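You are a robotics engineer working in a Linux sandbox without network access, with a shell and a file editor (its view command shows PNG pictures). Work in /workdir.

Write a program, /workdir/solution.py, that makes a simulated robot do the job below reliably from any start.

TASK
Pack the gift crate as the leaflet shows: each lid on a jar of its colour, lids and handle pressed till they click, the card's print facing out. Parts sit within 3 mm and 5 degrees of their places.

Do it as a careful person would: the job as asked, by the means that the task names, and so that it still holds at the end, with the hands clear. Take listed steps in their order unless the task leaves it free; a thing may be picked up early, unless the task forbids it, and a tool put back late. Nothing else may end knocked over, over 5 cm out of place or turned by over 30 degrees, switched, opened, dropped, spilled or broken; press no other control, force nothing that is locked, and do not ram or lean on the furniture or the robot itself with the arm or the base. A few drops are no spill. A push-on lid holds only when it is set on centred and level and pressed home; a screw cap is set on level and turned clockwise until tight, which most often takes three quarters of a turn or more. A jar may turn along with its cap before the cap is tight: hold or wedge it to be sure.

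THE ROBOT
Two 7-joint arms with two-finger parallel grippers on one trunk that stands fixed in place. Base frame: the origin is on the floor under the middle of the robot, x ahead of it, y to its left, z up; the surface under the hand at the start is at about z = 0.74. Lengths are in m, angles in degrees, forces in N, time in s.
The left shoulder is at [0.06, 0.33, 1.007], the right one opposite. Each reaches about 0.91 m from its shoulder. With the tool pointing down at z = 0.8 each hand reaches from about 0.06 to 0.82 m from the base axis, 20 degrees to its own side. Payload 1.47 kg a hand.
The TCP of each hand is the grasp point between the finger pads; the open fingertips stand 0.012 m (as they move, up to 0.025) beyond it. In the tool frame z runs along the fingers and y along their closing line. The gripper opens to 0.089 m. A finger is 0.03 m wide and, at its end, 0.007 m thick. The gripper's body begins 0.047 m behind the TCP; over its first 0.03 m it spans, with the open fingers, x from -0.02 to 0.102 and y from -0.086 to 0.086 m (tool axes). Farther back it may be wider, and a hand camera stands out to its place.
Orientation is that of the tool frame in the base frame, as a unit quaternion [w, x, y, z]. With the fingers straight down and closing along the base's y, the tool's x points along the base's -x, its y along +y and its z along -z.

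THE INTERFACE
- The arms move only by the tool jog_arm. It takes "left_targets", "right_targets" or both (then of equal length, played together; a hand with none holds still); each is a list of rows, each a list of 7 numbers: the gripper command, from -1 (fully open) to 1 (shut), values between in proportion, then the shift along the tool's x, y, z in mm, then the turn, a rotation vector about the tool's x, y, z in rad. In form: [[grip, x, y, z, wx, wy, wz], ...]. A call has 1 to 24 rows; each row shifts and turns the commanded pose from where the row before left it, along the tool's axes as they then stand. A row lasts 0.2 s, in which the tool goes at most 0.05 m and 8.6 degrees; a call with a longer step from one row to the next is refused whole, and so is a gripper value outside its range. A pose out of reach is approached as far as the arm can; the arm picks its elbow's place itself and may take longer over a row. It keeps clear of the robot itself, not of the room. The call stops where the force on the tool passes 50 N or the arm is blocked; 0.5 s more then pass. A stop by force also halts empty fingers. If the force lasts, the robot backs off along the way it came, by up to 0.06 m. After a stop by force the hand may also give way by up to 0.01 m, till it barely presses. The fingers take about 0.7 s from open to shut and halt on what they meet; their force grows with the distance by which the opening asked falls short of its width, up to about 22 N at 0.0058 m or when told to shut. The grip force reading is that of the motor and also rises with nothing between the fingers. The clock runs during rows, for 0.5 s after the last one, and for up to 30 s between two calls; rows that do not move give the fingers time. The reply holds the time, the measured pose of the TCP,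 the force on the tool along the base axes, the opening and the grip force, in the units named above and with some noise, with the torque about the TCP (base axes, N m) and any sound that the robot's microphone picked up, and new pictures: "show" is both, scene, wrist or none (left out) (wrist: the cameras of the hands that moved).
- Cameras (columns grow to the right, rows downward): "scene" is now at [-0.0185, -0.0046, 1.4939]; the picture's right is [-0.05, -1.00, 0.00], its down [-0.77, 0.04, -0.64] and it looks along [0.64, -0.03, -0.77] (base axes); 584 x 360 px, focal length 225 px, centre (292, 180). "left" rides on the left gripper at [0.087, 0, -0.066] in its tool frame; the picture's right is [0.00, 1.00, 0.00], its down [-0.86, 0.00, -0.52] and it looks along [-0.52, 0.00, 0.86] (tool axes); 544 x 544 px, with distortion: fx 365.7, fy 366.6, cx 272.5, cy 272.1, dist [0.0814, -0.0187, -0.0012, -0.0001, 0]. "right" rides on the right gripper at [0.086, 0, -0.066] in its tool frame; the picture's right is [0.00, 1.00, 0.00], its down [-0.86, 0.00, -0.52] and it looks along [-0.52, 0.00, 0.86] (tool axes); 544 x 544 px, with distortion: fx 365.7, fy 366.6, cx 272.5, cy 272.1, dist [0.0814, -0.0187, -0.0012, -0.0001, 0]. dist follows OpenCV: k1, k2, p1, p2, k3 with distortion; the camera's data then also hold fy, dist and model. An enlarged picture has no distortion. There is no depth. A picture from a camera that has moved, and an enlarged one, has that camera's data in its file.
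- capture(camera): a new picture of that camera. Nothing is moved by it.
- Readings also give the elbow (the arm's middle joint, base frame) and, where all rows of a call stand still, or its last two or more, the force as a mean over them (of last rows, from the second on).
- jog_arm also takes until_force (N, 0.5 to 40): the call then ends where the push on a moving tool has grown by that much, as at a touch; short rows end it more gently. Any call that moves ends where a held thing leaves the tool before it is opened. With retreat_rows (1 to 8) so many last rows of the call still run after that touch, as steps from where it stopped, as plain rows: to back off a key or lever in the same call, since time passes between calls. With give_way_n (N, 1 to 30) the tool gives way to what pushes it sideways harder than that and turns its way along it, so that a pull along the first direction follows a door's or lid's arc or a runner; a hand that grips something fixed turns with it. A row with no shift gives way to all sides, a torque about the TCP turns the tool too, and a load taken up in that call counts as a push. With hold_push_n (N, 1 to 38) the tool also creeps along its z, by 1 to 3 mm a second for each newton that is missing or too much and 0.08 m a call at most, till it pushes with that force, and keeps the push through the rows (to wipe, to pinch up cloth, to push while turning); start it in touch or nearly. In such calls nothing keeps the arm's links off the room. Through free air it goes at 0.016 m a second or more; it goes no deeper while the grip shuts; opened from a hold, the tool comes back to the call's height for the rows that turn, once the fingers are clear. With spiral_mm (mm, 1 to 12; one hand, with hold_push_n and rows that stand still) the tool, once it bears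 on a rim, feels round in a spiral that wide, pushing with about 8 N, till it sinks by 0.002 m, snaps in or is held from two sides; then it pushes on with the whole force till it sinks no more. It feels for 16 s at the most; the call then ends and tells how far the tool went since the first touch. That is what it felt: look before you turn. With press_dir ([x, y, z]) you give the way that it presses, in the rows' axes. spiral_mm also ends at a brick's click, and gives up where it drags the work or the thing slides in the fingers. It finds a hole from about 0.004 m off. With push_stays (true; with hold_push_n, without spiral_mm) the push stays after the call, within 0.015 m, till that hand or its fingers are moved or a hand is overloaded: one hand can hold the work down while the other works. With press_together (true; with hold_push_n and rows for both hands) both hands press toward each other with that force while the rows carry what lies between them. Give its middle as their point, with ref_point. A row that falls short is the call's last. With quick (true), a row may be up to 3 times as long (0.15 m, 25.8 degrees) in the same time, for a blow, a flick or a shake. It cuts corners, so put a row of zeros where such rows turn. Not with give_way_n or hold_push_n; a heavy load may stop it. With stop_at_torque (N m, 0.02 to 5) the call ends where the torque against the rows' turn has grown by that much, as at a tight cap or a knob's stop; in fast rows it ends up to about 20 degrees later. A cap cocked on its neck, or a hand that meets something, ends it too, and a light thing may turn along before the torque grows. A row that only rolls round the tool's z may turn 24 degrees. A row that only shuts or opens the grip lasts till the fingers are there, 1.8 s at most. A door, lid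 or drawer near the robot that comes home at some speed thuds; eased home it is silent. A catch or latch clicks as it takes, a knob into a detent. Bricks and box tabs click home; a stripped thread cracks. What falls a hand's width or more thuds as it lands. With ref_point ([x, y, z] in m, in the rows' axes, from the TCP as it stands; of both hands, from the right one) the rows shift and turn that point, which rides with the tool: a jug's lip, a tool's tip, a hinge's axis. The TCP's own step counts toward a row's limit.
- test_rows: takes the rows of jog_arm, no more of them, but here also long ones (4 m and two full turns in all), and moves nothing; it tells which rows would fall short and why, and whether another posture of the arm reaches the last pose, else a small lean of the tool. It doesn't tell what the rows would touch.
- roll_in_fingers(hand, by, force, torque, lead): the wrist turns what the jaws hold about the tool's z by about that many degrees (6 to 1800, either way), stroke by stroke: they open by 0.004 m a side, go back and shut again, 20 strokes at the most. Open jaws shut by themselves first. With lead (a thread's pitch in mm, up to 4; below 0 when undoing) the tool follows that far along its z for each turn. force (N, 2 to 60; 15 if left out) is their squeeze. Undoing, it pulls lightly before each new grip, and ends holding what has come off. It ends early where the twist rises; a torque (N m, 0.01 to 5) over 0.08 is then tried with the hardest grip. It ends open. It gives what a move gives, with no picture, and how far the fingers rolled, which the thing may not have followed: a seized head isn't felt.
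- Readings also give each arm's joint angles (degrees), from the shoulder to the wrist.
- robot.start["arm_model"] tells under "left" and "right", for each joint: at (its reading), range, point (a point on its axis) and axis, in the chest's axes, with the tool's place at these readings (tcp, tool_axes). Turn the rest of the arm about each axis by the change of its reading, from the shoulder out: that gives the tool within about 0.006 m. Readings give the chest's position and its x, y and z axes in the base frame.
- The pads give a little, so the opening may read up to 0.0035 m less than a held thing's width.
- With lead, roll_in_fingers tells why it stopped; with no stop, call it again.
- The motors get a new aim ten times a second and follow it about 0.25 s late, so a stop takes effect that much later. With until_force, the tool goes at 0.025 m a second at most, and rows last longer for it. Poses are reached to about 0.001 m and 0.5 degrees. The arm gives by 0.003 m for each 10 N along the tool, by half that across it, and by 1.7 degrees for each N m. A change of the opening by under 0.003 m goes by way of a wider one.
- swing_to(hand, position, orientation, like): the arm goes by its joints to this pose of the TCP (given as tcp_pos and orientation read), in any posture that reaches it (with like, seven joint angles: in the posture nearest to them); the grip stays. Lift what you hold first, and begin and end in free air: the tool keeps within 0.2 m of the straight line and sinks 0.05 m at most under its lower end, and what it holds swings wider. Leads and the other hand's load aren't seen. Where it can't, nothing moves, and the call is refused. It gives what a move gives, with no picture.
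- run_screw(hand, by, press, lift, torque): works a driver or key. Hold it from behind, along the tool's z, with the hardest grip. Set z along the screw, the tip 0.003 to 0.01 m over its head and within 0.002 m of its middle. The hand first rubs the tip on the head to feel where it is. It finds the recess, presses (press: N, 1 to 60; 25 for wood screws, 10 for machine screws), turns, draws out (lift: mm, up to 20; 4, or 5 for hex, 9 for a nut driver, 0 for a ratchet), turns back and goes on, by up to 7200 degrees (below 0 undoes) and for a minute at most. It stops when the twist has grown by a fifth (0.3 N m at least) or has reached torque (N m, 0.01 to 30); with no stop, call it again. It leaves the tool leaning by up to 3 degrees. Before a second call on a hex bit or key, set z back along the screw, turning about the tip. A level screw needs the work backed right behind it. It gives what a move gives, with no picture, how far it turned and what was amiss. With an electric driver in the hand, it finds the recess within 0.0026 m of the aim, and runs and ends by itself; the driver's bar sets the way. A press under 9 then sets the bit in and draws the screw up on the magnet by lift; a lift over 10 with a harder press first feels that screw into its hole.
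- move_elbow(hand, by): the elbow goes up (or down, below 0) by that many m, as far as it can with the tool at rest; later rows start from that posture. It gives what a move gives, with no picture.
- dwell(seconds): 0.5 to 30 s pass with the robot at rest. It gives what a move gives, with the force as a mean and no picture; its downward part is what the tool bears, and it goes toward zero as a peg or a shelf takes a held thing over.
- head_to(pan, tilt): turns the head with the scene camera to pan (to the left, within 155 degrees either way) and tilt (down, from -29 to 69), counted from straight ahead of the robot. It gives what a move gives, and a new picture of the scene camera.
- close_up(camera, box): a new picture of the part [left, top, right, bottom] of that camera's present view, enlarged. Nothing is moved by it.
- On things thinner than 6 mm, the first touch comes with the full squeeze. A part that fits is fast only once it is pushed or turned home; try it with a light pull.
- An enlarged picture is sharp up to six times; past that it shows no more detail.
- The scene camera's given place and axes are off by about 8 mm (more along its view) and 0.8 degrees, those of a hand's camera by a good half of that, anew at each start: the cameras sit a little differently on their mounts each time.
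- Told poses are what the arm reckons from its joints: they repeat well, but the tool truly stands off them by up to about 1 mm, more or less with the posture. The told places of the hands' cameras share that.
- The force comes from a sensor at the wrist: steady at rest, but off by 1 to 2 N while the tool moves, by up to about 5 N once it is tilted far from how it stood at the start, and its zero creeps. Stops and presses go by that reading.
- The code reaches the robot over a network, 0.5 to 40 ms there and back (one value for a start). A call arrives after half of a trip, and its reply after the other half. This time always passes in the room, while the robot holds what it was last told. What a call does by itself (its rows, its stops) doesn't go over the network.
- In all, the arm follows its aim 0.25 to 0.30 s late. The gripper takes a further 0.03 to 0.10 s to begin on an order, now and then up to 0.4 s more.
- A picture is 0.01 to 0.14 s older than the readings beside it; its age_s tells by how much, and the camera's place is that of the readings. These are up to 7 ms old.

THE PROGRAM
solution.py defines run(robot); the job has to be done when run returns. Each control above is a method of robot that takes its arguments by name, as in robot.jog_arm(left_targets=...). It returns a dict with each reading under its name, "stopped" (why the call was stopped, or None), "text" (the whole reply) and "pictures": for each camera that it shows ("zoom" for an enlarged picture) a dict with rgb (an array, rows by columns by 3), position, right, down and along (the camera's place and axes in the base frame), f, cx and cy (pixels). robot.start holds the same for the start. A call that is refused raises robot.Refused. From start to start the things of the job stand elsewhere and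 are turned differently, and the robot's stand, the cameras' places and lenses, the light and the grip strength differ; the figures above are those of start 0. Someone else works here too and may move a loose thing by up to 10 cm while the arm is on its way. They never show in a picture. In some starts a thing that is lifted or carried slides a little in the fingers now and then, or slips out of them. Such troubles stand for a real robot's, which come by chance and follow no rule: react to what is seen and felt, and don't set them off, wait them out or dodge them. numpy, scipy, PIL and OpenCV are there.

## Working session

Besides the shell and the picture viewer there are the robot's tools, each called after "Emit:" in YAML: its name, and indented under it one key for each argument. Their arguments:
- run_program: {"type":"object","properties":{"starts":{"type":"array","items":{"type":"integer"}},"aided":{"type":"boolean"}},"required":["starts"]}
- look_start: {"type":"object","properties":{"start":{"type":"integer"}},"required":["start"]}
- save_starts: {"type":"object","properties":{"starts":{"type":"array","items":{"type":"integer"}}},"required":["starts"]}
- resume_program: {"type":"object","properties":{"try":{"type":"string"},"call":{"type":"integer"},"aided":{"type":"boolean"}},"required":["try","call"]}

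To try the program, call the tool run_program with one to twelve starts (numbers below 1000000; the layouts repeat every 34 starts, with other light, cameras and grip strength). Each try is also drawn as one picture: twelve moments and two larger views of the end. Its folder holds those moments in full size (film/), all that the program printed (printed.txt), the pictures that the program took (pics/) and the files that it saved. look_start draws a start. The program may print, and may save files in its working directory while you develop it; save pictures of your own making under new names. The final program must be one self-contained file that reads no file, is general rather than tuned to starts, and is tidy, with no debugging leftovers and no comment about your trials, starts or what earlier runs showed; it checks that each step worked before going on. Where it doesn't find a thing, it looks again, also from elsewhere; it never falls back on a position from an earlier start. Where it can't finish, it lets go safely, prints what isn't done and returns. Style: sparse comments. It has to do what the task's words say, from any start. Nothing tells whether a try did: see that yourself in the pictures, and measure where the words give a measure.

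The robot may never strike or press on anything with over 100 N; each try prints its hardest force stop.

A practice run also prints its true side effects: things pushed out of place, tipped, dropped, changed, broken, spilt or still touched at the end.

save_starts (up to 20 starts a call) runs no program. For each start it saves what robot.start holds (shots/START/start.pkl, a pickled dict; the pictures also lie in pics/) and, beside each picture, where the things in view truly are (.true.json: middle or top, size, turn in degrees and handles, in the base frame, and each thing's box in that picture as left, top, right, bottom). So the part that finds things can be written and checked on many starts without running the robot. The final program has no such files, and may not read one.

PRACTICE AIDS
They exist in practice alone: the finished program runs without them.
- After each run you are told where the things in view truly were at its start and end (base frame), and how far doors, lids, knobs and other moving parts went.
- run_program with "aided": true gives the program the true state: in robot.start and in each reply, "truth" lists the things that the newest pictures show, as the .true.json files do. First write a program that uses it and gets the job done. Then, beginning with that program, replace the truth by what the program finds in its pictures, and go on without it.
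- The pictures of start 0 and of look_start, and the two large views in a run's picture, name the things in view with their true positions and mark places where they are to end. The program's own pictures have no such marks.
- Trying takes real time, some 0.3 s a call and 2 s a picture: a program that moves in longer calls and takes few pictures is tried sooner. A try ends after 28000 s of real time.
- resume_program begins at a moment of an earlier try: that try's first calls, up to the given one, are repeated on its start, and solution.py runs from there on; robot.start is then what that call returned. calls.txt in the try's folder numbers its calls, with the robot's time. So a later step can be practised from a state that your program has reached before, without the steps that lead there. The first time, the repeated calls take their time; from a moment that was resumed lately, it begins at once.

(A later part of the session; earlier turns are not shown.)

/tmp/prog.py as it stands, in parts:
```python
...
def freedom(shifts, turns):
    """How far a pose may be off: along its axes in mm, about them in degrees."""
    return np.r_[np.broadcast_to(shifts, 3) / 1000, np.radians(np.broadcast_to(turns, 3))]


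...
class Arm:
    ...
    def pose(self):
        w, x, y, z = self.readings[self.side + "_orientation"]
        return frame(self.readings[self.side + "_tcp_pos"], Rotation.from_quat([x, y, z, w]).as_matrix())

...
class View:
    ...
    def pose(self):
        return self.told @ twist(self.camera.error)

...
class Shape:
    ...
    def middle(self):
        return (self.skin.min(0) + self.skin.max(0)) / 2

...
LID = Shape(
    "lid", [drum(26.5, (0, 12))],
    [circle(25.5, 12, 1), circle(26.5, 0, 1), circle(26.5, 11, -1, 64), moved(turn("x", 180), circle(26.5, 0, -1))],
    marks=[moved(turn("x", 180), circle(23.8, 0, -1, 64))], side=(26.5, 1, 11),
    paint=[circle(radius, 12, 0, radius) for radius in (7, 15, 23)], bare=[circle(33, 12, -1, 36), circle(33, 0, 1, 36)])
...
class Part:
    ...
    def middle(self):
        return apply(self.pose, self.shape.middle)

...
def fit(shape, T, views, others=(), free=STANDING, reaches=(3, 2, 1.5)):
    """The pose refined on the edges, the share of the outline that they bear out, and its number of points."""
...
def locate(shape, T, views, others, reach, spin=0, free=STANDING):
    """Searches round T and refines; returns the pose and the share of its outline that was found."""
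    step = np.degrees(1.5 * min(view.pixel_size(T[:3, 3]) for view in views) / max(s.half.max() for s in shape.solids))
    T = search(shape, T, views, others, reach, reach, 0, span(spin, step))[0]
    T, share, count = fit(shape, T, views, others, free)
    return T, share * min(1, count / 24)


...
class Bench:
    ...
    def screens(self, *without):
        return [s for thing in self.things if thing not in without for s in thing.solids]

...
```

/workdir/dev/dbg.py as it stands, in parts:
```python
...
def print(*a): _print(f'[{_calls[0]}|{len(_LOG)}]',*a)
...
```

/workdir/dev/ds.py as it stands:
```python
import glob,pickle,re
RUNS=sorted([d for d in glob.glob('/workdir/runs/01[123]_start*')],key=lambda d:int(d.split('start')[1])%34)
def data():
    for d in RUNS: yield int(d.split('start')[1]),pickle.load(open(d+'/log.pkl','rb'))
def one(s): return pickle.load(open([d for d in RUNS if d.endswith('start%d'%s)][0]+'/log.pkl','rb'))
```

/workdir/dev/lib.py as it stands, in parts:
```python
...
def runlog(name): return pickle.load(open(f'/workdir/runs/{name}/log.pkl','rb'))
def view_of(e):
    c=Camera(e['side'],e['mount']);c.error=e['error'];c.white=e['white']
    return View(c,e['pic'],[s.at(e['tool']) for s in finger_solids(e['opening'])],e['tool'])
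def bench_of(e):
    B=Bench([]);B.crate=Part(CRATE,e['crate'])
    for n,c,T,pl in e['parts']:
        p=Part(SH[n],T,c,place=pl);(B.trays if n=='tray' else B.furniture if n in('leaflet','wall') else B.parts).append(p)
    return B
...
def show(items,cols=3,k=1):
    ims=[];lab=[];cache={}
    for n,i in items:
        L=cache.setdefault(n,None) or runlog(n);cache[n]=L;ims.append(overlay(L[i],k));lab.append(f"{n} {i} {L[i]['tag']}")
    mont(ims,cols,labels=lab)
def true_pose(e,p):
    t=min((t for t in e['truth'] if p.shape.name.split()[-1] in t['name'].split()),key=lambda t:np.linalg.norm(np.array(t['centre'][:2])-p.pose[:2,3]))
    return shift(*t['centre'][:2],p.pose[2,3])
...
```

Emit:
run_program:
  starts: [70,71,74,75,76,81]
  aided: true

```text
start 70: the program ran to its end; ended at 315 s after 162 calls; force stops 0; side effects: none; picture: runs/022_start70/film.png
truly, at the start (base frame, m): gift crate middle [0.628, -0.095, 0.764], turned -87.0 degrees; long divider middle [0.791, 0.177, 0.766], turned -91.0 degrees; short divider middle [0.717, 0.178, 0.766], turned -1.0 degrees; short divider middle [0.754, 0.178, 0.766], turned -1.0 degrees; chilli jar middle [0.37, 0.226, 0.782], turned -131.0 degrees; chilli jar middle [0.448, 0.051, 0.782], turned -132.0 degrees; celery jar middle [0.576, 0.261, 0.786], turned -91.0 degrees; celery jar middle [0.764, -0.022, 0.782], turned 123.0 degrees; cheese jar middle [0.579, 0.173, 0.786], turned 105.0 degrees; cheese jar middle [0.842, 0.233, 0.782], turned 7.0 degrees; gift card middle [0.782, -0.354, 0.774], turned -90.0 degrees; red lid middle [0.615, -0.568, 0.746], turned 97.0 degrees; red lid middle [0.736, -0.379, 0.75], turned 164.0 degrees; green lid middle [0.432, -0.103, 0.746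], turned 17.0 degrees; green lid middle [0.491, -0.463, 0.746], turned 79.0 degrees; yellow lid middle [0.462, -0.225, 0.746], turned 104.0 degrees
truly, at the end (base frame, m): gift crate middle [0.628, -0.095, 0.764], turned -87.0 degrees; long divider middle [0.827, 0.176, 0.753], turned -98.0 degrees; short divider middle [0.721, 0.178, 0.766], turned -1.0 degrees; short divider middle [0.758, 0.177, 0.766], turned -2.0 degrees; chilli jar middle [0.37, 0.226, 0.782], turned -131.0 degrees; chilli jar middle [0.448, 0.051, 0.782], turned -132.0 degrees; celery jar middle [0.58, 0.261, 0.786], turned -91.0 degrees; celery jar middle [0.764, -0.022, 0.782], turned 123.0 degrees; cheese jar middle [0.583, 0.173, 0.786], turned 105.0 degrees; cheese jar middle [0.88, 0.199, 0.782], turned 8.0 degrees; gift card middle [0.782, -0.354, 0.774], turned -90.0 degrees; red lid middle [0.615, -0.568, 0.746], turned 97.0 degrees; red lid middle [0.736, -0.379, 0.75], turned 164.0 degrees; green lid middle [0.432, -0.103, 0.746], turned 17.0 degrees; green lid middle [0.491, -0.463, 0.746], turned 79.0 degrees; yellow lid middle [0.462, -0.225, 0.746], turned 104.0 degrees
[63|11]   SLIP 107.2 taken at (103.8, [0.7883, 0.17, 0.7938]) now [0.7858, 0.1713, 0.9079] in ['advance', '_fetch2', 'fetch', 'rise']
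[63|11] Trying again: the long divider slipped out of the fingers.
[78|14] hunt long divider 0.49 [828.9 175.3 746.7] 105.0
[133|25] hunt long divider 0.83 [825.8 175.9 752.1] 106.2
[133|25]   missing [] [('long divider', [0.827, 0.176, 0.753], 111)]
[133|25] Trying again: no long divider is in sight and in reach.
[141|25]   missing [] [('long divider', [0.827, 0.176, 0.753], 111)]
[141|25] Trying again: no long divider is in sight and in reach.
[146|25]   missing [] [('long divider', [0.827, 0.176, 0.753], 111)]
[146|25] Trying again: no long divider is in sight and in reach.
[151|25]   missing [] [('long divider', [0.827, 0.176, 0.753], 111)]
[151|25] Trying again: no long divider is in sight and in reach.
[156|25]   missing [] [('long divider', [0.827, 0.176, 0.753], 111)]
[156|25] Trying again: no long divider is in sight and in reach.
[161|25]   missing [] [('long divider', [0.827, 0.176, 0.753], 111)]
[161|25] Trying again: no long divider is in sight and in reach.
[161|25] Stopped: too many tries.
[161|25] Not packed: long divider, short divider, short divider, red jar, red jar, green jar, green jar, yellow jar, yellow jar, red lid, red lid, green lid, green lid, yellow lid, yellow lid, handle, card.
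[162|25] FINAL 16 worst 542.1 15 out
[162|25] calls 162 cpu 108

start 71: the program ran to its end; ended at 1591 s after 911 calls; force stops 0; side effects: none; picture: runs/022_start71/film.png
truly, at the start (base frame, m): gift crate middle [0.585, -0.047, 0.764], turned -85.0 degrees; long divider middle [0.731, 0.233, 0.766], turned -89.0 degrees; short divider middle [0.657, 0.232, 0.766], turned 1.0 degrees; short divider middle [0.694, 0.232, 0.766], turned 1.0 degrees; chilli jar middle [0.373, 0.11, 0.782], turned -18.0 degrees; chilli jar middle [0.516, 0.15, 0.786], turned -9.0 degrees; celery jar middle [0.514, 0.31, 0.786], turned -89.0 degrees; celery jar middle [0.598, 0.151, 0.786], turned 111.0 degrees; cheese jar middle [0.597, 0.27, 0.786], turned 88.0 degrees; cheese jar middle [0.515, 0.23, 0.786], turned -49.0 degrees; gift card middle [0.732, -0.304, 0.774], turned -90.0 degrees; red lid middle [0.42, -0.171, 0.746], turned 82.0 degrees; red lid middle [0.728, -0.123, 0.746], turned 75.0 degrees; green lid middle [0.425, 0.028, 0.746], turned -169.0 degrees; green lid middle [0.618, -0.245, 0.75], turned 2.0 degrees; yellow lid middle [0.382, -0.263, 0.746], turned -143.0 degrees
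truly, at the end (base frame, m): gift crate middle [0.593, -0.052, 0.764], turned -87.0 degrees; long divider middle [0.596, -0.052, 0.767], turned -87.0 degrees; short divider middle [0.594, -0.019, 0.767], turned 93.0 degrees; short divider middle [0.598, -0.083, 0.767], turned -87.0 degrees; chilli jar middle [0.563, 0.011, 0.789], turned 168.0 degrees; chilli jar middle [0.626, 0.014, 0.789], turned -141.0 degrees; celery jar middle [0.63, -0.05, 0.789], turned -102.0 degrees; celery jar middle [0.565, -0.054, 0.789], turned 140.0 degrees; cheese jar middle [0.568, -0.118, 0.789], turned 91.0 degrees; cheese jar middle [0.633, -0.114, 0.789], turned -122.0 degrees; gift card middle [0.732, -0.304, 0.774], turned -90.0 degrees; red lid middle [0.42, -0.171, 0.746], turned 82.0 degrees; red lid middle [0.728, -0.123, 0.746], turned 75.0 degrees; green lid middle [0.425, 0.027, 0.746], turned -168.0 degrees; green lid middle [0.618, -0.245, 0.75], turned 2.0 degrees; yellow lid middle [0.354, -0.203, 0.746], turned -142.0 degrees
ider stands too high.
[96|13]   missing [] [('long divider', [0.591, -0.053, 0.787], 13)]
[119|16] load long divider 0.84 [-1.1  0.   2.7] 13.7
[139|17] pressed long divider 1.6
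[157|18]     jog_arm t=268.8 None thud
[159|18] DROP short divider [0.701 0.226 0.861]
[159|18] Trying again: the short divider was dropped.
[175|21] hunt short divider 0.91 [725.3 225.5 755.5] 89.1
[182|21]   missing [] [('short divider', [0.725, 0.226, 0.755], 90)]
[199|23] hand_over short divider
[241|26] miss short divider 39.8 True
[269|28] pressed short divider 1.6
[444|42]     jog_arm t=753.1 None thud
[446|42] DROP red jar [0.546 0.122 0.876]
[446|42] Trying again: the red jar was dropped.
[461|45] hunt red jar 0.99 [543.3 262.6 769.8] 91.4
[471|48] hunt red jar 0.97 [543.2 263.1 769.8] 90.9
[478|48]   missing [] [('chilli jar', [0.543, 0.263, 0.769], 91)]
[497|50] hand_over red jar
[599|57]     jog_arm t=1023.1 None thud
[601|57] DROP red jar [0.428 0.075 0.894]
[601|57] Trying again: the red jar was dropped.
[616|60] hunt red jar 0.93 [394.8  96.8 765.4] 90.9
[623|60]   missing [] [('chilli jar', [0.395, 0.097, 0.765], 91)]
[644|62] hand_over red jar
[686|67] inspect [0.4 0.4] [-0.3 -0.3] [ 1.2 -0. ] [0.9 0.9] [1.7 0.1] [1.4 0.9]
[699|69] confirm yellow lid 0.15 [ 5.7 -1.7]
[699|69] Trying again: the yellow lid is not where it was.
[713|72] hunt yellow lid 0.75 [ 355.1 -205.8  743.7] 3.0
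[733|74] confirm yellow lid 0.45 [-1.1  0.8]
[733|74] Trying again: the yellow lid is not where it was.
[748|77] hunt yellow lid 0.97 [ 640.7 -530.4  745.6] 1.9
[767|79] confirm yellow lid 0.45 [-0.9  0.9]
[767|79] Trying again: the yellow lid is not where it was.
[782|82] hunt yellow lid 0.95 [ 640.8 -530.6  746.2] 2.0
[802|84] confirm yellow lid 0.42 [-0.7  1. ]
[802|84] Trying again: the yellow lid is not where it was.
[817|87] hunt yellow lid 0.95 [ 640.7 -530.3  745.9] 2.3
[837|89] confirm yellow lid 0.43 [-0.8  0.6]
[837|89] Trying again: the yellow lid is not where it was.
[852|92] hunt yellow lid 0.93 [ 640.7 -530.7  745.8] 1.7
[872|94] confirm yellow lid 0.44 [-1.1  0.8]
[872|94] Trying again: the yellow lid is not where it was.
[887|97] hunt yellow lid 0.95 [ 640.8 -530.6  746.3] 1.8
[907|99] confirm yellow lid 0.45 [-0.8  1.2]
[907|99] Trying again: the yellow lid is not where it was.
[907|99] Stopped: too many tries.
[910|99] Not packed: red lid, red lid, green lid, green lid, yellow lid, yellow lid, handle, card.
[911|99] FINAL 16 worst 323.1 6 out
[911|99] calls 911 cpu 265

start 74: the program ran to its end; ended at 1963 s after 1195 calls; force stops 0; side effects: none; picture: runs/022_start74/film.png
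truly, at the start (base frame, m): gift crate middle [0.59, -0.06, 0.764], turned -90.0 degrees; long divider middle [0.728, 0.22, 0.766], turned -90.0 degrees; short divider middle [0.654, 0.22, 0.766], turned 0.0 degrees; short divider middle [0.691, 0.22, 0.766], turned 0.0 degrees; chilli jar middle [0.806, 0.276, 0.782], turned -110.0 degrees; chilli jar middle [0.402, 0.158, 0.782], turned -117.0 degrees; celery jar middle [0.391, 0.281, 0.782], turned 73.0 degrees; celery jar middle [0.727, -0.006, 0.782], turned 156.0 degrees; cheese jar middle [0.594, 0.3, 0.786], turned 30.0 degrees; cheese jar middle [0.415, 0.041, 0.782], turned -78.0 degrees; gift card middle [0.732, -0.304, 0.774], turned -90.0 degrees; red lid middle [0.393, -0.31, 0.746], turned -178.0 degrees; red lid middle [0.678, -0.326, 0.75], turned -59.0 degrees; green lid middle [0.811, -0.314, 0.746], turned 173.0 degrees; green lid middle [0.56, -0.343, 0.75], turned 35.0 degrees; yellow lid middle [0.42, -0.208, 0.746], turned -172.0 degrees
truly, at the end (base frame, m): gift crate middle [0.59, -0.061, 0.764], turned -90.0 degrees; long divider middle [0.594, -0.061, 0.767], turned -90.0 degrees; short divider middle [0.594, -0.029, 0.767], turned 90.0 degrees; short divider middle [0.594, -0.093, 0.767], turned 90.0 degrees; chilli jar middle [0.561, 0.003, 0.789], turned -148.0 degrees; chilli jar middle [0.626, 0.003, 0.789], turned 46.0 degrees; celery jar middle [0.627, -0.06, 0.789], turned 28.0 degrees; celery jar middle [0.562, -0.06, 0.789], turned -100.0 degrees; cheese jar middle [0.563, -0.125, 0.789], turned 61.0 degrees; cheese jar middle [0.627, -0.125, 0.789], turned -33.0 degrees; gift card middle [0.691, -0.25, 0.745], turned -174.0 degrees; red lid middle [0.626, 0.003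, 0.829], turned -170.0 degrees; red lid middle [0.561, 0.003, 0.829], turned -52.0 degrees; green lid middle [0.562, -0.06, 0.829], turned -74.0 degrees; green lid middle [0.627, -0.06, 0.829], turned 1.0 degrees; yellow lid middle [0.563, -0.125, 0.829], turned 165.0 degrees
ed.
[129|17] hunt short divider 0.89 [662.6 223.7 762.5] 92.6
[136|17]   missing [] [('short divider', [0.664, 0.224, 0.762], 90)]
[199|22] hand_over short divider
[270|27]     jog_arm t=469.1 None thud
[272|27] DROP yellow jar [0.431 0.038 0.881]
[272|27] Trying again: the yellow jar was dropped.
[286|30] hunt yellow jar 0.97 [489.7  65.9 764.8] 90.2
[296|33] hunt yellow jar 0.98 [489.7  66.1 764.2] 90.1
[303|33]   missing [] [('cheese jar', [0.491, 0.065, 0.766], 90)]
[323|35] hand_over yellow jar
[460|45]     jog_arm t=801.2 None thud
[462|45] DROP red jar [0.354 0.161 0.885]
[462|45] Trying again: the red jar was dropped.
[477|48] hunt red jar 0.92 [316.5 146.7 765.8] 89.9
[491|50]   missing [] [('chilli jar', [0.317, 0.145, 0.766], 90)]
[510|52] hand_over red jar
[654|65]     jog_arm t=1125.7 None thud
[656|65] DROP yellow lid [ 0.434 -0.189  0.873]
[656|65] Trying again: the yellow lid was dropped.
[671|68] hunt yellow lid 0.9 [ 475.5 -149.1  745.5] 0.91
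[745|75] DROP green lid [ 0.543 -0.357  0.874]
[745|75] Trying again: the green lid was dropped.
[760|78] hunt green lid 0.92 [ 534.7 -364.8  750.4] 1.9
[945|97] straighten red lid
[978|101] straighten red lid
[1036|106]     jog_arm t=1701.0 None thud
[1038|106] DROP handle [ 0.629 -0.416  0.861]
[1038|106] Trying again: the handle was dropped.
[1054|109] hunt handle 0.95 [ 627.9 -361.7  782.2] 90.2
[1081|111] take handle 2.0
[1083|111] hand_over handle
[1147|115] DROP card [ 0.733 -0.3    0.862]
[1147|115] Trying again: the card was dropped.
[1162|118] hunt card 0.92 [ 691.5 -250.4  746.9] 90.1
[1169|118]   missing [] [('gift card', [0.691, -0.25, 0.745], 90)]
[1169|118] Trying again: no card is in sight and in reach.
[1174|118]   missing [] [('gift card', [0.691, -0.25, 0.745], 90)]
[1174|118] Trying again: no card is in sight and in reach.
[1179|118]   missing [] [('gift card', [0.691, -0.25, 0.745], 90)]
[1179|118] Trying again: no card is in sight and in reach.
[1184|118]   missing [] [('gift card', [0.691, -0.25, 0.745], 90)]
[1184|118] Trying again: no card is in sight and in reach.
[1189|118]   missing [] [('gift card', [0.691, -0.25, 0.745], 90)]
[1189|118] Trying again: no card is in sight and in reach.
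[1194|118]   missing [] [('gift card', [0.691, -0.25, 0.745], 90)]
[1194|118] Trying again: no card is in sight and in reach.
[1194|118] Stopped: too many tries.
[1194|118] Not packed: card.
[1195|118] FINAL 16 worst 255.6 ['gift card [189. 168. -35.] tilt 90']
[1195|118] calls 1195 cpu 283

start 75: the program ran to its end; ended at 401 s after 227 calls; force stops 0; side effects: none; picture: runs/022_start75/film.png
truly, at the start (base frame, m): gift crate middle [0.624, -0.057, 0.764], turned -142.0 degrees; long divider middle [0.728, 0.22, 0.766], turned -90.0 degrees; short divider middle [0.654, 0.22, 0.766], turned 0.0 degrees; short divider middle [0.691, 0.22, 0.766], turned 0.0 degrees; chilli jar middle [0.606, 0.13, 0.786], turned -69.0 degrees; chilli jar middle [0.4, 0.163, 0.782], turned 115.0 degrees; celery jar middle [0.512, 0.3, 0.786], turned -90.0 degrees; celery jar middle [0.393, 0.063, 0.782], turned 41.0 degrees; cheese jar middle [0.297, 0.23, 0.782], turned -141.0 degrees; cheese jar middle [0.405, -0.076, 0.782], turned 131.0 degrees; gift card middle [0.732, -0.304, 0.774], turned -90.0 degrees; red lid middle [0.335, -0.337, 0.746], turned -97.0 degrees; red lid middle [0.857, -0.335, 0.746], turned 45.0 degrees; green lid middle [0.524, -0.26, 0.75], turned -165.0 degrees; green lid middle [0.627, -0.526, 0.746], turned -32.0 degrees; yellow lid middle [0.378, -0.23, 0.746], turned 167.0 degrees
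truly, at the end (base frame, m): gift crate middle [0.624, -0.057, 0.764], turned -142.0 degrees; long divider middle [0.767, 0.228, 0.749], turned -90.0 degrees; short divider middle [0.654, 0.22, 0.766], turned 0.0 degrees; short divider middle [0.691, 0.22, 0.766], turned 0.0 degrees; chilli jar middle [0.606, 0.13, 0.786], turned -69.0 degrees; chilli jar middle [0.4, 0.163, 0.782], turned 115.0 degrees; celery jar middle [0.512, 0.3, 0.786], turned -90.0 degrees; celery jar middle [0.393, 0.063, 0.782], turned 41.0 degrees; cheese jar middle [0.297, 0.23, 0.782], turned -141.0 degrees; cheese jar middle [0.405, -0.076, 0.782], turned 131.0 degrees; gift card middle [0.732, -0.304, 0.774], turned -90.0 degrees; red lid middle [0.335, -0.337, 0.746], turned -97.0 degrees; red lid middle [0.857, -0.335, 0.746], turned 45.0 degrees; green lid middle [0.524, -0.26, 0.75], turned -165.0 degrees; green lid middle [0.627, -0.526, 0.746], turned -32.0 degrees; yellow lid middle [0.378, -0.23, 0.746], turned 167.0 degrees
[72|12]     jog_arm t=114.5 None thud
[74|12] DROP long divider [0.733 0.225 0.859]
[74|12] Trying again: the long divider was dropped.
[89|15] hunt long divider 0.76 [766.8 228.5 748.4] 106.7
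[99|16]   missing [] [('long divider', [0.767, 0.228, 0.749], 112)]
[99|16] Trying again: no long divider is in sight and in reach.
[110|17]   missing [] [('long divider', [0.767, 0.228, 0.749], 112)]
[110|17] Trying again: no long divider is in sight and in reach.
[154|25]   missing [] [('long divider', [0.767, 0.228, 0.749], 112)]
[154|25] Trying again: no long divider is in sight and in reach.
[198|33]   missing [] [('long divider', [0.767, 0.228, 0.749], 112)]
[198|33] Trying again: no long divider is in sight and in reach.
[209|34]   missing [] [('long divider', [0.767, 0.228, 0.749], 112)]
[209|34] Trying again: no long divider is in sight and in reach.
[223|36]   missing [] [('long divider', [0.767, 0.228, 0.749], 112)]
[223|36] Trying again: no long divider is in sight and in reach.
[223|36] Stopped: too many tries.
[226|36] Not packed: long divider, short divider, short divider, red jar, red jar, green jar, green jar, yellow jar, yellow jar, red lid, red lid, green lid, green lid, yellow lid, yellow lid, handle, card.
[227|36] FINAL 16 worst 471.5 15 out
[227|36] calls 227 cpu 100

start 76: the program ran to its end; ended at 1491 s after 751 calls; force stops 0; side effects: none; picture: runs/022_start76/film.png
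truly, at the start (base frame, m): gift crate middle [0.59, -0.01, 0.764], turned -90.0 degrees; long divider middle [0.728, 0.27, 0.766], turned -90.0 degrees; short divider middle [0.654, 0.27, 0.766], turned 0.0 degrees; short divider middle [0.691, 0.27, 0.766], turned 0.0 degrees; chilli jar middle [0.866, 0.332, 0.782], turned -59.0 degrees; chilli jar middle [0.512, 0.19, 0.786], turned -10.0 degrees; celery jar middle [0.413, 0.286, 0.782], turned 62.0 degrees; celery jar middle [0.713, 0.087, 0.782], turned 80.0 degrees; cheese jar middle [0.603, 0.204, 0.786], turned -1.0 degrees; cheese jar middle [0.409, 0.12, 0.782], turned -40.0 degrees; gift card middle [0.732, -0.254, 0.774], turned -90.0 degrees; red lid middle [0.552, -0.325, 0.75], turned -13.0 degrees; red lid middle [0.724, -0.015, 0.746], turned 43.0 degrees; green lid middle [0.555, -0.444, 0.746], turned -44.0 degrees; green lid middle [0.546, -0.206, 0.75], turned 61.0 degrees; yellow lid middle [0.307, -0.226, 0.746], turned -146.0 degrees
truly, at the end (base frame, m): gift crate middle [0.591, -0.012, 0.764], turned -90.0 degrees; long divider middle [0.595, -0.012, 0.767], turned 90.0 degrees; short divider middle [0.595, 0.02, 0.767], turned 90.0 degrees; short divider middle [0.595, -0.044, 0.767], turned 90.0 degrees; chilli jar middle [0.626, 0.053, 0.789], turned -111.0 degrees; celery jar middle [0.626, -0.012, 0.789], turned 40.0 degrees; celery jar middle [0.563, -0.013, 0.789], turned 80.0 degrees; cheese jar middle [0.564, -0.077, 0.789], turned 30.0 degrees; cheese jar middle [0.627, -0.076, 0.789], turned 75.0 degrees; gift card middle [0.732, -0.254, 0.774], turned -90.0 degrees; red lid middle [0.552, -0.325, 0.75], turned -13.0 degrees; red lid middle [0.724, -0.015, 0.746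], turned 43.0 degrees; green lid middle [0.555, -0.444, 0.746], turned -44.0 degrees; green lid middle [0.546, -0.206, 0.75], turned 61.0 degrees; yellow lid middle [0.307, -0.226, 0.746], turned -146.0 degrees; yellow lid middle [0.426, -0.051, 0.746], turned 58.0 degrees
[63|11]     jog_arm t=104.9 None thud
[65|11] DROP long divider [0.715 0.259 0.86 ]
[65|11] Trying again: the long divider was dropped.
[80|14] hunt long divider 0.94 [716.9 258.2 762.9] 0.09
[194|22]     jog_arm t=340.2 None thud
[196|22] DROP short divider [0.643 0.27  0.86 ]
[196|22] Trying again: the short divider was dropped.
[211|25] hunt short divider 0.92 [625.6 272.5 762.3] 26.8
[221|26]   missing [] [('short divider', [0.626, 0.273, 0.763], 27)]
[289|32]     jog_arm t=514.9 None thud
[291|32] DROP yellow jar [0.436 0.094 0.877]
[291|32] Trying again: the yellow jar was dropped.
[307|35] hunt yellow jar 0.94 [470.4  26.7 765.4] 90.0
[317|38] hunt yellow jar 0.95 [470.   26.6 765.2] 90.1
[327|39]   missing [] [('cheese jar', [0.471, 0.027, 0.766], 90)]
[349|41] hand_over yellow jar
[484|51]     jog_arm t=848.9 None thud
[486|51] DROP red jar [0.504 0.201 0.876]
[486|51] Trying again: the red jar was dropped.
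[501|54] hunt red jar 0.39 [313.6 464.9 836.9] 22.3
[557|65] hunt red jar 0.35 [332.9 458.3 833.6] 40.2
[569|68] hunt red jar 0.47 [ 181.2 -446.1  812.6] 71.3
[579|71] hunt red jar 0.38 [ 282.7 -476.5  814.2] 26.7
[591|74] hunt red jar 0.04 [614.5 173.9 871. ] 130.0
[591|74]   missing [('jar', 'red')] [('chilli jar', [0.234, 0.5, 0.765], 91)]
[655|80] Trying again: no jar is in sight and in reach.
[712|91] hunt red jar 0.8 [624.7  53.2 789.1] 3.1
[722|94] hunt red jar 0.84 [625.4  52.6 791.3] 3.1
[722|94]   missing [] [('chilli jar', [0.234, 0.5, 0.765], 91)]
[722|94] Trying again: no jar is in sight and in reach.
[730|94]   missing [] [('chilli jar', [0.234, 0.5, 0.765], 91)]
[730|94] Trying again: no jar is in sight and in reach.
[735|94]   missing [] [('chilli jar', [0.234, 0.5, 0.765], 91)]
[735|94] Trying again: no jar is in sight and in reach.
[740|94]   missing [] [('chilli jar', [0.234, 0.5, 0.765], 91)]
[740|94] Trying again: no jar is in sight and in reach.
[745|94]   missing [] [('chilli jar', [0.234, 0.5, 0.765], 91)]
[745|94] Trying again: no jar is in sight and in reach.
[750|94]   missing [] [('chilli jar', [0.234, 0.5, 0.765], 91)]
[750|94] Trying again: no jar is in sight and in reach.
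[750|94] Stopped: too many tries.
[750|94] Not packed: red jar, red lid, red lid, green lid, green lid, yellow lid, yellow lid, handle, card.
[751|94] FINAL 16 worst 440.0 7 out
[751|94] calls 751 cpu 405

start 81: the program ran to its end; ended at 693 s after 352 calls; force stops 0; side effects: none; picture: runs/022_start81/film.png
truly, at the start (base frame, m): gift crate middle [0.59, -0.06, 0.764], turned -90.0 degrees; long divider middle [0.728, 0.22, 0.766], turned -90.0 degrees; short divider middle [0.654, 0.22, 0.766], turned 0.0 degrees; short divider middle [0.691, 0.22, 0.766], turned 0.0 degrees; chilli jar middle [0.399, -0.047, 0.782], turned 39.0 degrees; chilli jar middle [0.504, 0.22, 0.786], turned -10.0 degrees; celery jar middle [0.299, 0.264, 0.782], turned 3.0 degrees; celery jar middle [0.363, 0.156, 0.782], turned 118.0 degrees; cheese jar middle [0.566, 0.306, 0.786], turned -37.0 degrees; cheese jar middle [0.6, 0.126, 0.786], turned -151.0 degrees; gift card middle [0.732, -0.304, 0.774], turned -90.0 degrees; red lid middle [0.319, -0.242, 0.746], turned -138.0 degrees; red lid middle [0.718, -0.105, 0.746], turned -40.0 degrees; green lid middle [0.396, -0.152, 0.746], turned -1.0 degrees; green lid middle [0.592, -0.498, 0.746], turned -118.0 degrees; yellow lid middle [0.523, -0.319, 0.75], turned -14.0 degrees
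truly, at the end (base frame, m): gift crate middle [0.59, -0.059, 0.764], turned -90.0 degrees; long divider middle [0.594, -0.058, 0.767], turned -90.0 degrees; short divider middle [0.681, 0.211, 0.764], turned 3.0 degrees; short divider middle [0.691, 0.22, 0.766], turned 0.0 degrees; chilli jar middle [0.399, -0.047, 0.782], turned 39.0 degrees; chilli jar middle [0.504, 0.22, 0.786], turned -10.0 degrees; celery jar middle [0.299, 0.264, 0.782], turned 3.0 degrees; celery jar middle [0.363, 0.156, 0.782], turned 118.0 degrees; cheese jar middle [0.566, 0.306, 0.786], turned -37.0 degrees; cheese jar middle [0.6, 0.126, 0.786], turned -151.0 degrees; gift card middle [0.732, -0.304, 0.774], turned -90.0 degrees; red lid middle [0.319, -0.242, 0.746], turned -138.0 degrees; red lid middle [0.718, -0.105, 0.746], turned -40.0 degrees; green lid middle [0.396, -0.152, 0.746], turned -1.0 degrees; green lid middle [0.592, -0.498, 0.746], turned -118.0 degrees; yellow lid middle [0.523, -0.319, 0.75], turned -14.0 degrees
[72|12]     jog_arm t=114.0 None thud
[74|12] DROP long divider [0.726 0.203 0.86 ]
[74|12] Trying again: the long divider was dropped.
[89|15] hunt long divider 0.92 [728.4 202.2 766.3] 0.3
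[169|21] DROP short divider [0.663 0.209 0.86 ]
[169|21] Trying again: the short divider was dropped.
[184|24] hunt short divider 0.87 [681.  211.4 764. ] 10.3
[227|32]   missing [] [('short divider', [0.681, 0.211, 0.764], 11)]
[227|32] Trying again: no short divider is in sight and in reach.
[271|40]   missing [] [('short divider', [0.681, 0.211, 0.764], 11)]
[271|40] Trying again: no short divider is in sight and in reach.
[282|41]   missing [] [('short divider', [0.681, 0.211, 0.764], 11)]
[282|41] Trying again: no short divider is in sight and in reach.
[293|42]   missing [] [('short divider', [0.681, 0.211, 0.764], 11)]
[293|42] Trying again: no short divider is in sight and in reach.
[304|43]   missing [] [('short divider', [0.681, 0.211, 0.764], 11)]
[304|43] Trying again: no short divider is in sight and in reach.
[348|51]   missing [] [('short divider', [0.681, 0.211, 0.764], 11)]
[348|51] Trying again: no short divider is in sight and in reach.
[348|51] Stopped: too many tries.
[351|51] Not packed: short divider, short divider, red jar, red jar, green jar, green jar, yellow jar, yellow jar, red lid, red lid, green lid, green lid, yellow lid, yellow lid, handle, card.
[352|51] FINAL 16 worst 447.8 14 out
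[352|51] calls 352 cpu 211
```

```bash
cd /workdir/dev; head -8 ../runs/022_start71/printed.txt; head -8 ../runs/022_start74/printed.txt; python - <<'EOF'
from lib import *
show([('022_start70',24),('022_start75',14),('022_start71',72),('022_start71',73),('022_start74',116),('022_start81',24)],3)
EOF
```

```text
[78|13] press long divider 20.4 20.2 7 
[86|13] pressed long divider 22.2
[87|13] Trying again: the long divider stands too high.
[96|13]   missing [] [('long divider', [0.591, -0.053, 0.787], 13)]
[119|16] load long divider 0.84 [-1.1  0.   2.7] 13.7
[139|17] pressed long divider 1.6
[157|18]     jog_arm t=268.8 None thud
[159|18] DROP short divider [0.701 0.226 0.861]
[112|14]     jog_arm t=184.1 None thud
[114|14] DROP short divider [0.656 0.214 0.861]
[114|14] Trying again: the short divider was dropped.
[129|17] hunt short divider 0.89 [662.6 223.7 762.5] 92.6
[136|17]   missing [] [('short divider', [0.664, 0.224, 0.762], 90)]
[199|22] hand_over short divider
[270|27]     jog_arm t=469.1 None thud
[272|27] DROP yellow jar [0.431 0.038 0.881]
```

View /workdir/pics/m.png

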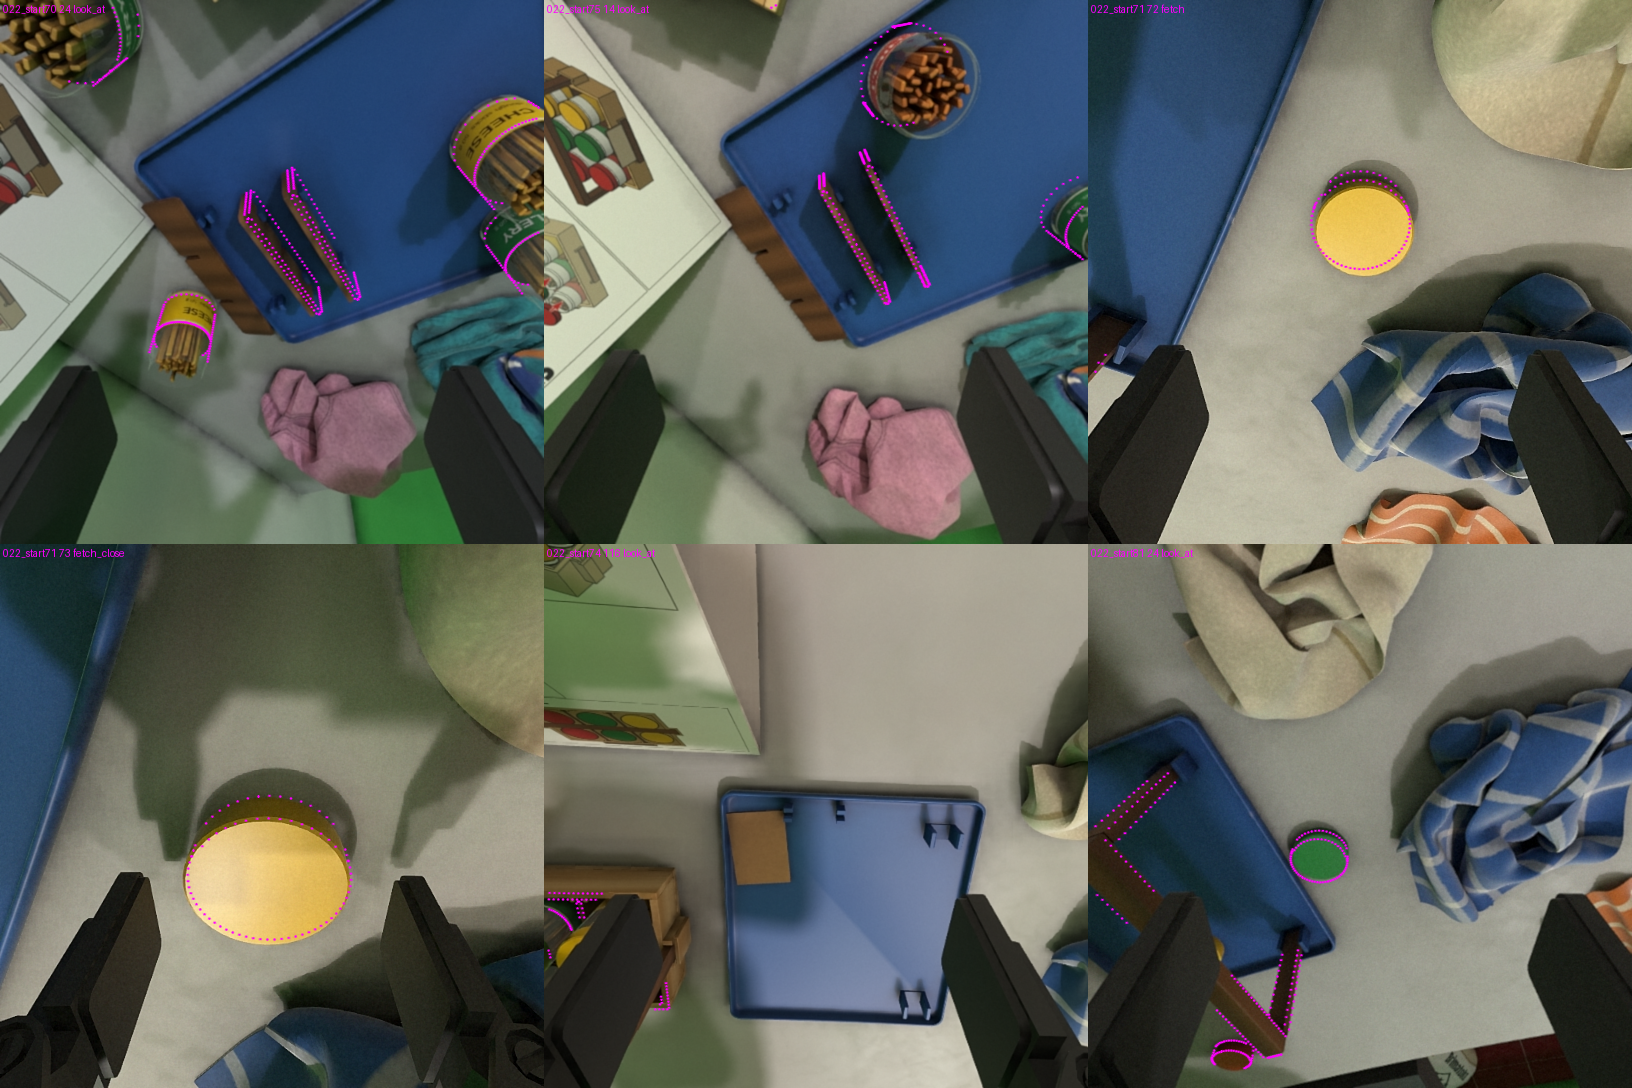

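```bash
cd /workdir/dev && cat > t18.py <<'EOF'
# close looks: fit with free height
from lib import *
import glob
for d in sorted(glob.glob('/workdir/runs/02[12]_*')):
    L=runlog(d.split('/')[-1]);out={}
    for i,e in enumerate(L):
        if e['tag']=='fetch_close':
            B=bench_of(e);v=view_of(e);p=min(B.parts,key=lambda p:np.linalg.norm(p.middle[:2]-e['tool'][:2,3]))
            if p.shape is not LID or not p.upright: continue
            o=B.screens(p);T0,s0=locate(LID,p.pose,[v],o,.008);T,s,_=fit(LID,T0,[v],o,freedom(4,.02),(6,3,1.5))
            t=true_pose(e,p)
            out.setdefault(e['side'],[]).append([s0,s,(T-p.pose)[2,3]*1000,*((T0-t)[:2,3]@e['tool'][:2,:2]*1000),*((T-t)[:2,3]@e['tool'][:2,:2]*1000)])
    for k,a in out.items():
        a=np.array(a);a=a[np.abs(a[:,3:]).max(1)<8]
        if len(a): print(d[-11:],k,len(a),'share fixed %.2f free %.2f'%(a[:,0].min(),a[:,1].min()),'dz',np.median(a[:,2]).round(1),'fixed',np.median(a[:,3:5],0).round(1),'free',np.median(a[:,5:],0).round(1),'cam',([x['error'] for x in L if x['side']==k][-1]*np.r_[[1000]*3,[57.3]*3]).round(1))
EOF
python t18.py; head -12 ../runs/022_start71/notes.txt
```

```text
021_start13 right 5 share fixed 0.78 free 0.94 dz 0.5 fixed [-0.5 -0.2] free [-0.3 -0.2] cam [-0.6  2.5 -0.2  0.   0.5  0.2]
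021_start15 right 3 share fixed 0.82 free 0.84 dz 0.7 fixed [-0.6 -0.1] free [-0.1 -0.2] cam [ 2.7  1.1 -1.  -0.3  0.1 -0.2]
021_start15 left 2 share fixed 0.94 free 0.94 dz -0.1 fixed [-0.7 -0.7] free [-0.7 -0.7] cam [-0.4 -1.8 -0.8 -0.  -0.1  0. ]
021_start17 right 5 share fixed 0.89 free 0.81 dz 0.4 fixed [-0.5 -0.6] free [-0.5 -0.8] cam [ 1.2 -1.   9.7  0.3 -0.5 -0.1]
021_start36 right 5 share fixed 0.81 free 0.83 dz 0.5 fixed [-0.1  0.4] free [-0.1  0.4] cam [ 0.  -0.6 -3.3 -0.2 -0.1  0.1]
021_start37 right 5 share fixed 0.92 free 0.92 dz 0.4 fixed [-0.4 -0.4] free [-0.2 -0.4] cam [ 2.5 -3.6 -2.6 -0.3  0.  -0.1]
021_start39 right 5 share fixed 0.62 free 0.91 dz 0.9 fixed [-0.9 -0.6] free [-0.2 -0.6] cam [0.8 0.6 2.9 0.1 0.2 0. ]
021_start40 right 5 share fixed 0.95 free 0.95 dz 0.1 fixed [-0.8 -0.8] free [-0.6 -0.8] cam [ 3.1  2.9  0.1 -0.3 -0.2 -0.6]
021_start41 right 5 share fixed 0.71 free 0.94 dz 0.5 fixed [-0.7  0.1] free [-0.6  0.1] cam [-2.  -2.4 13.  -0.2  0.3 -0.1]
021_start43 left 1 share fixed 0.99 free 0.97 dz 0.5 fixed [-1.2 -0.1] free [-1.  -0.1] cam [-1.4  4.1 -2.3 -0.1 -0.  -0.1]
021_start43 right 4 share fixed 0.83 free 0.96 dz 0.6 fixed [-0.5  0.1] free [-0.2  0.1] cam [-0.2  2.7 -0.8  0.1  0.3 -0.1]
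022_start74 right 7 share fixed 0.85 free 0.92 dz 0.4 fixed [-0.5 -0.2] free [-0.1 -0.2] cam [ 6.  -1.2 -2.2 -0.1 -0.1 -0. ]
[50|11] confirm long divider 0.99 [0.6 0.2]
[57|11] take long divider 0.0
[63|12] load long divider 0.83 [-2.6  0.2  0.8] 0.49
[69|13] crate 0.94 [ 0.1 -0.2]
[78|13] press long divider 20.4 20.2 7 
[86|13] pressed long divider 22.2
[99|14] confirm long divider 0.68 [ 2.4 -0.1]
[105|15] confirm long divider 0.63 [ 0.1 -0.4]
[112|15] take long divider 0.0
[119|16] load long divider 0.84 [-1.1  0.   2.7] 13.7
[125|17] crate 0.9 [ 3.4 -3.9]
[132|17] press long divider 1.6 1.6 7 
```

```bash
cd /workdir/dev && python - <<'EOF'
from lib import *
L=runlog('022_start71')
for i in (68,69,72,73,77,78):
    e=L[i];B=bench_of(e);v=view_of(e);p=min(B.parts,key=lambda p:np.linalg.norm(p.middle[:2]-e['tool'][:2,3]))
    o=B.screens(p);T0,s0=locate(LID,p.pose,[v],o,.008);T,s,_=fit(LID,T0,[v],o,freedom(4,.02),(6,3,1.5));T2,s2,_=fit(LID,T0,[v],o,freedom((4,4,1.5),.02))
    print(i,e['tag'],e['side'],p,p.pose[:3,3],round(s0,2),(T0-p.pose)[:3,3]*1000,round(s,2),(T-p.pose)[:3,3]*1000,round(s2,2),(T2-p.pose)[:3,3]*1000,e['tool'][:3,3],np.round(e['joints']))
print(e['error'])
show([('022_start71',i) for i in (11,12,13)],3)
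EOF
```

```text
68 fetch_close right yellow lid [ 0.3817 -0.2657  0.74  ] 0.15 [ 5.6868 -1.7197 -0.0002] 0.11 [ 5.4166 -2.6015 -2.1657] 0.15 [ 5.6617 -1.7574 -0.0739] [ 0.382  -0.2659  0.7806] [-52.  -8.  67. 158.  17.  27. -69.]
69 look_at right red lid [ 0.4212 -0.1712  0.74  ] 0.99 [-1.2094 -7.077  -0.0054] 0.92 [-0.4886 -3.9416 -3.3206] 0.98 [-1.0123 -6.1371 -0.9968] [ 0.3703 -0.3491  0.9857] [-56. -45.  41. 141.  28.  78.  68.]
72 fetch right yellow lid [ 0.643  -0.5262  0.74  ] 0.92 [-2.5306 -4.0626  0.0157] 0.86 [-2.1343 -3.6522  1.3374] 0.92 [-2.1458 -3.6025  1.3374] [ 0.6427 -0.527   0.8714] [-24.  34.   7.  87.  -4.  60. -46.]
73 fetch_close right yellow lid [ 0.6404 -0.5303  0.74  ] 0.45 [-1.1142  0.7688  0.022 ] 0.96 [0.2993 1.1369 2.849 ] 0.96 [0.261 1.121 2.804] [ 0.6401 -0.5311  0.781 ] [-25.  41.   8.  90.  -7.  49. -45.]
77 fetch right yellow lid [ 0.643  -0.5264  0.74  ] 0.91 [-2.6906 -3.832   0.015 ] 0.95 [-2.1466 -3.1791  1.831 ] 0.95 [-2.212  -3.2071  1.6571] [ 0.6427 -0.5275  0.8716] [-24.  34.   7.  87.  -5.  60. -46.]
78 fetch_close right yellow lid [ 0.6403 -0.5302  0.74  ] 0.45 [-0.8711  0.8583  0.0116] 0.94 [0.555  1.1588 2.6985] 0.95 [0.545  1.1503 2.6844] [ 0.64   -0.5304  0.781 ] [-24.  40.   6.  91.  -6.  49. -46.]
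[ 0.0002  0.0024  0.0071  0.0042 -0.0043 -0.0033]
```

View /workdir/pics/m.png

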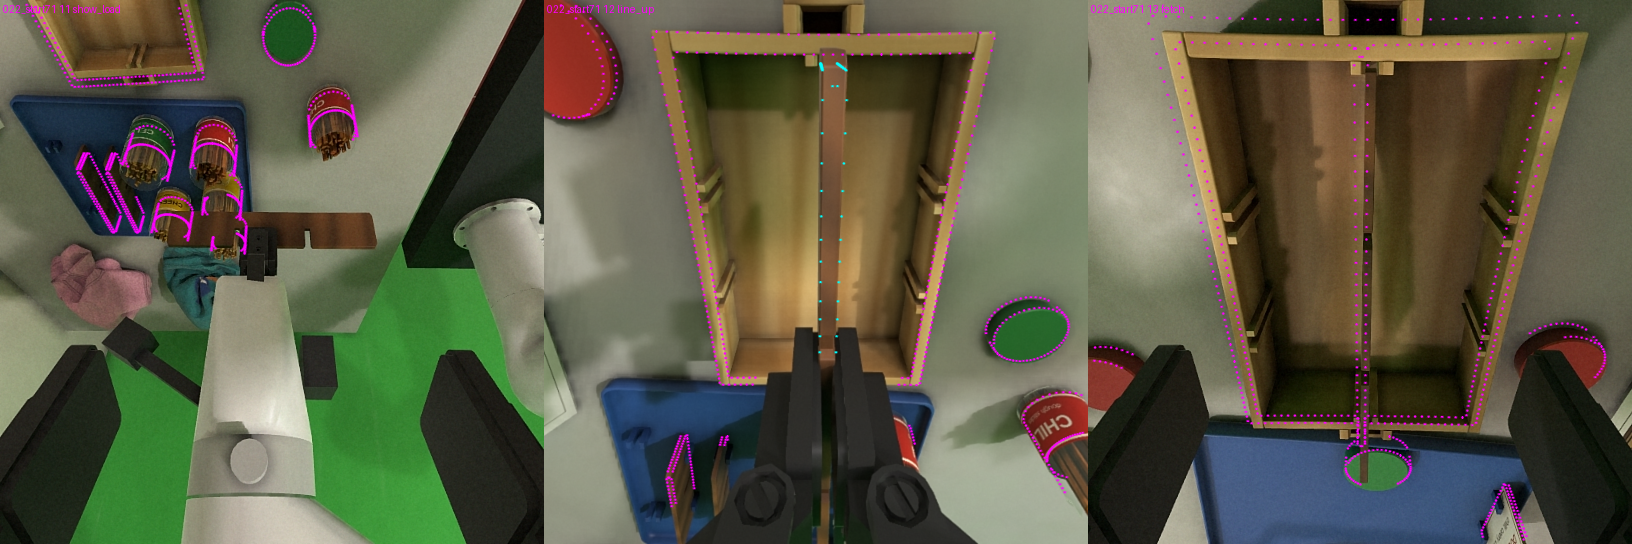

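```bash
cd /workdir/runs && cat 02[12]*/notes.txt | grep -E "press (long|short)" | awk '{print $5,$6}' | sort -n | awk '{printf "%s/%s ",$1,$2}'; echo; cat 02[12]*/notes.txt | grep -E "pressed" | awk '{print $5}' | sort -n | tr '\n' ' '; echo; cat 02[12]*/notes.txt | grep -E "load (long|short|card|handle)" | grep -v "^\[[4-8][0-9][0-9].*short" | cut -d' ' -f3- | sort | awk '{printf "%s | ",$0}'; echo; cat 02[12]*/notes.txt | grep -E "confirm" | awk '{k=($3=="long"||$3=="short"||$3=="card"||$3=="handle")?$3:$4; v=($3=="card"||$3=="handle")?$4:$5; a[k]=a[k]" "v} END{for(k in a){n=split(a[k],b," ");asort(b);printf "%s n=%d:",k,n;for(i=1;i<=14;i++)printf " %s",b[i];print ""}}' 2>&1 | head
```

```text
-0.61/-0.51 -0.57/-0.87 -0.56/-0.56 -0.53/-0.53 -0.41/-0.41 -0.39/-0.29 -0.39/-0.49 -0.35/0.05 -0.32/-0.32 -0.28/-0.28 -0.28/-0.28 -0.27/-0.17 -0.26/-0.16 -0.26/-0.26 -0.2/-0.3 -0.19/-0.29 -0.18/-0.38 -0.16/-0.16 -0.08/-0.08 -0.07/-0.07 -0.03/-0.03 -0.02/-0.02 0.0/-0.1 0.09/-0.01 0.12/-0.08 0.21/-0.39 0.24/0.24 0.33/0.13 0.37/0.37 0.46/0.76 0.47/0.17 0.51/0.41 0.62/0.52 0.65/0.65 1.4/1.2 1.6/1.6 1.7/1.6 2.0/2.0 2.9/0.02 3.6/3.6 15.2/15.4 20.4/20.2 
-0.54 -0.49 -0.48 -0.44 -0.38 -0.37 -0.34 -0.3 -0.3 -0.28 -0.26 -0.26 -0.25 -0.25 -0.24 -0.17 -0.12 -0.12 -0.11 -0.1 -0.1 -0.08 -0.05 -0.03 -0.02 0.0 0.01 0.02 0.05 0.07 0.09 0.1 0.12 0.24 0.33 0.37 0.43 0.59 1.6 1.6 19.5 22.2 
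card 0.73 [ 0.4  0.1 -0.9] 0.11 | card 0.73 [0.4 0.1 0. ] 0.43 | card 0.78 [-1.1  0.  -0.3] 0.15 | card 0.78 [0.1 0.  0.2] 0.33 | card 0.81 [ 0.9  0.1 -0.3] 0.32 | card 0.82 [-0.2  0.  -0.7] 0.62 | card 0.83 [ 1.2  0.  -0.4] 1.7 | card 0.84 [0.7 0.1 0.1] 0.4 | card 0.87 [ 0.2  0.1 -0.9] 0.52 | card 0.93 [-0.1  0.1  1. ] 3.4 | handle 0.97 [ 0.1 -0.2  1.2] 0.03 | handle 0.97 [ 0.2 -0.1  1.4] 0.23 | handle 0.97 [ 0.5 -0.   2.3] 0.12 | handle 0.97 [0.  0.2 1.8] 0.15 | handle 0.97 [0.4 0.2 2.8] 0.31 | handle 0.98 [-0.4 -0.1  2. ] 0.17 | handle 0.98 [0.8 0.  1.8] 0.25 | handle 0.99 [-0.1  0.1  0.2] 0.27 | handle 0.99 [-0.4 -0.2  1.4] 0.15 | handle 1.0 [0.3 0.1 1.5] 0.31 | long divider 0.79 [ 1.6 -0.  -0.6] 0.36 | long divider 0.81 [-0.6 -0.2  9.5] 5.1 | long divider 0.83 [ 0.5 -0.1 -0.2] 0.3 | long divider 0.83 [-2.6  0.2  0.8] 0.49 | long divider 0.84 [-1.1  0.   2.7] 13.7 | long divider 0.89 [ 1.6 -0.2 -0.2] 0.32 | short divider 0.77 [-0.8 -0.2  0.1] 0.9 | short divider 0.81 [-0.1 -0.1 -0.2] 1.5 | short divider 0.81 [-0.8  0.2 -1.5] 0.46 | short divider 0.83 [-1.   0.   0.6] 0.94 | short divider 0.85 [ 2.  -0.  -0.3] 0.32 | short divider 0.97 [-0.2  0.  -0.2] 0.17 | short divider 0.97 [-0.9  0.  -1.1] 0.15 | short divider 0.99 [ 1.4 -0.   0.4] 0.13 | 
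-0.2] n=2: [ [0.1            
jar n=170: 0.0 0.07 0.67 0.7 0.7 0.71 0.71 0.71 0.72 0.72 0.72 0.72 0.72 0.73
0.5 n=1: -0.1]             
-1.1] n=1: [-0.8             
0.88 n=1: [-0.             
lid n=138: 0.15 0.42 0.43 0.44 0.45 0.45 0.45 0.62 0.71 0.71 0.72 0.73 0.73 0.74
card n=13: 0.69 0.84 0.85 0.85 0.86 0.87 0.89 0.89 0.92 0.92 0.96 0.97 0.97 
short n=44: 0.33 0.36 0.63 0.81 0.81 0.82 0.83 0.86 0.86 0.86 0.88 0.88 0.88 0.89
long n=9: 0.63 0.68 0.76 0.83 0.87 0.88 0.92 0.96 0.98     
0.3] n=1: [-0.8             
```

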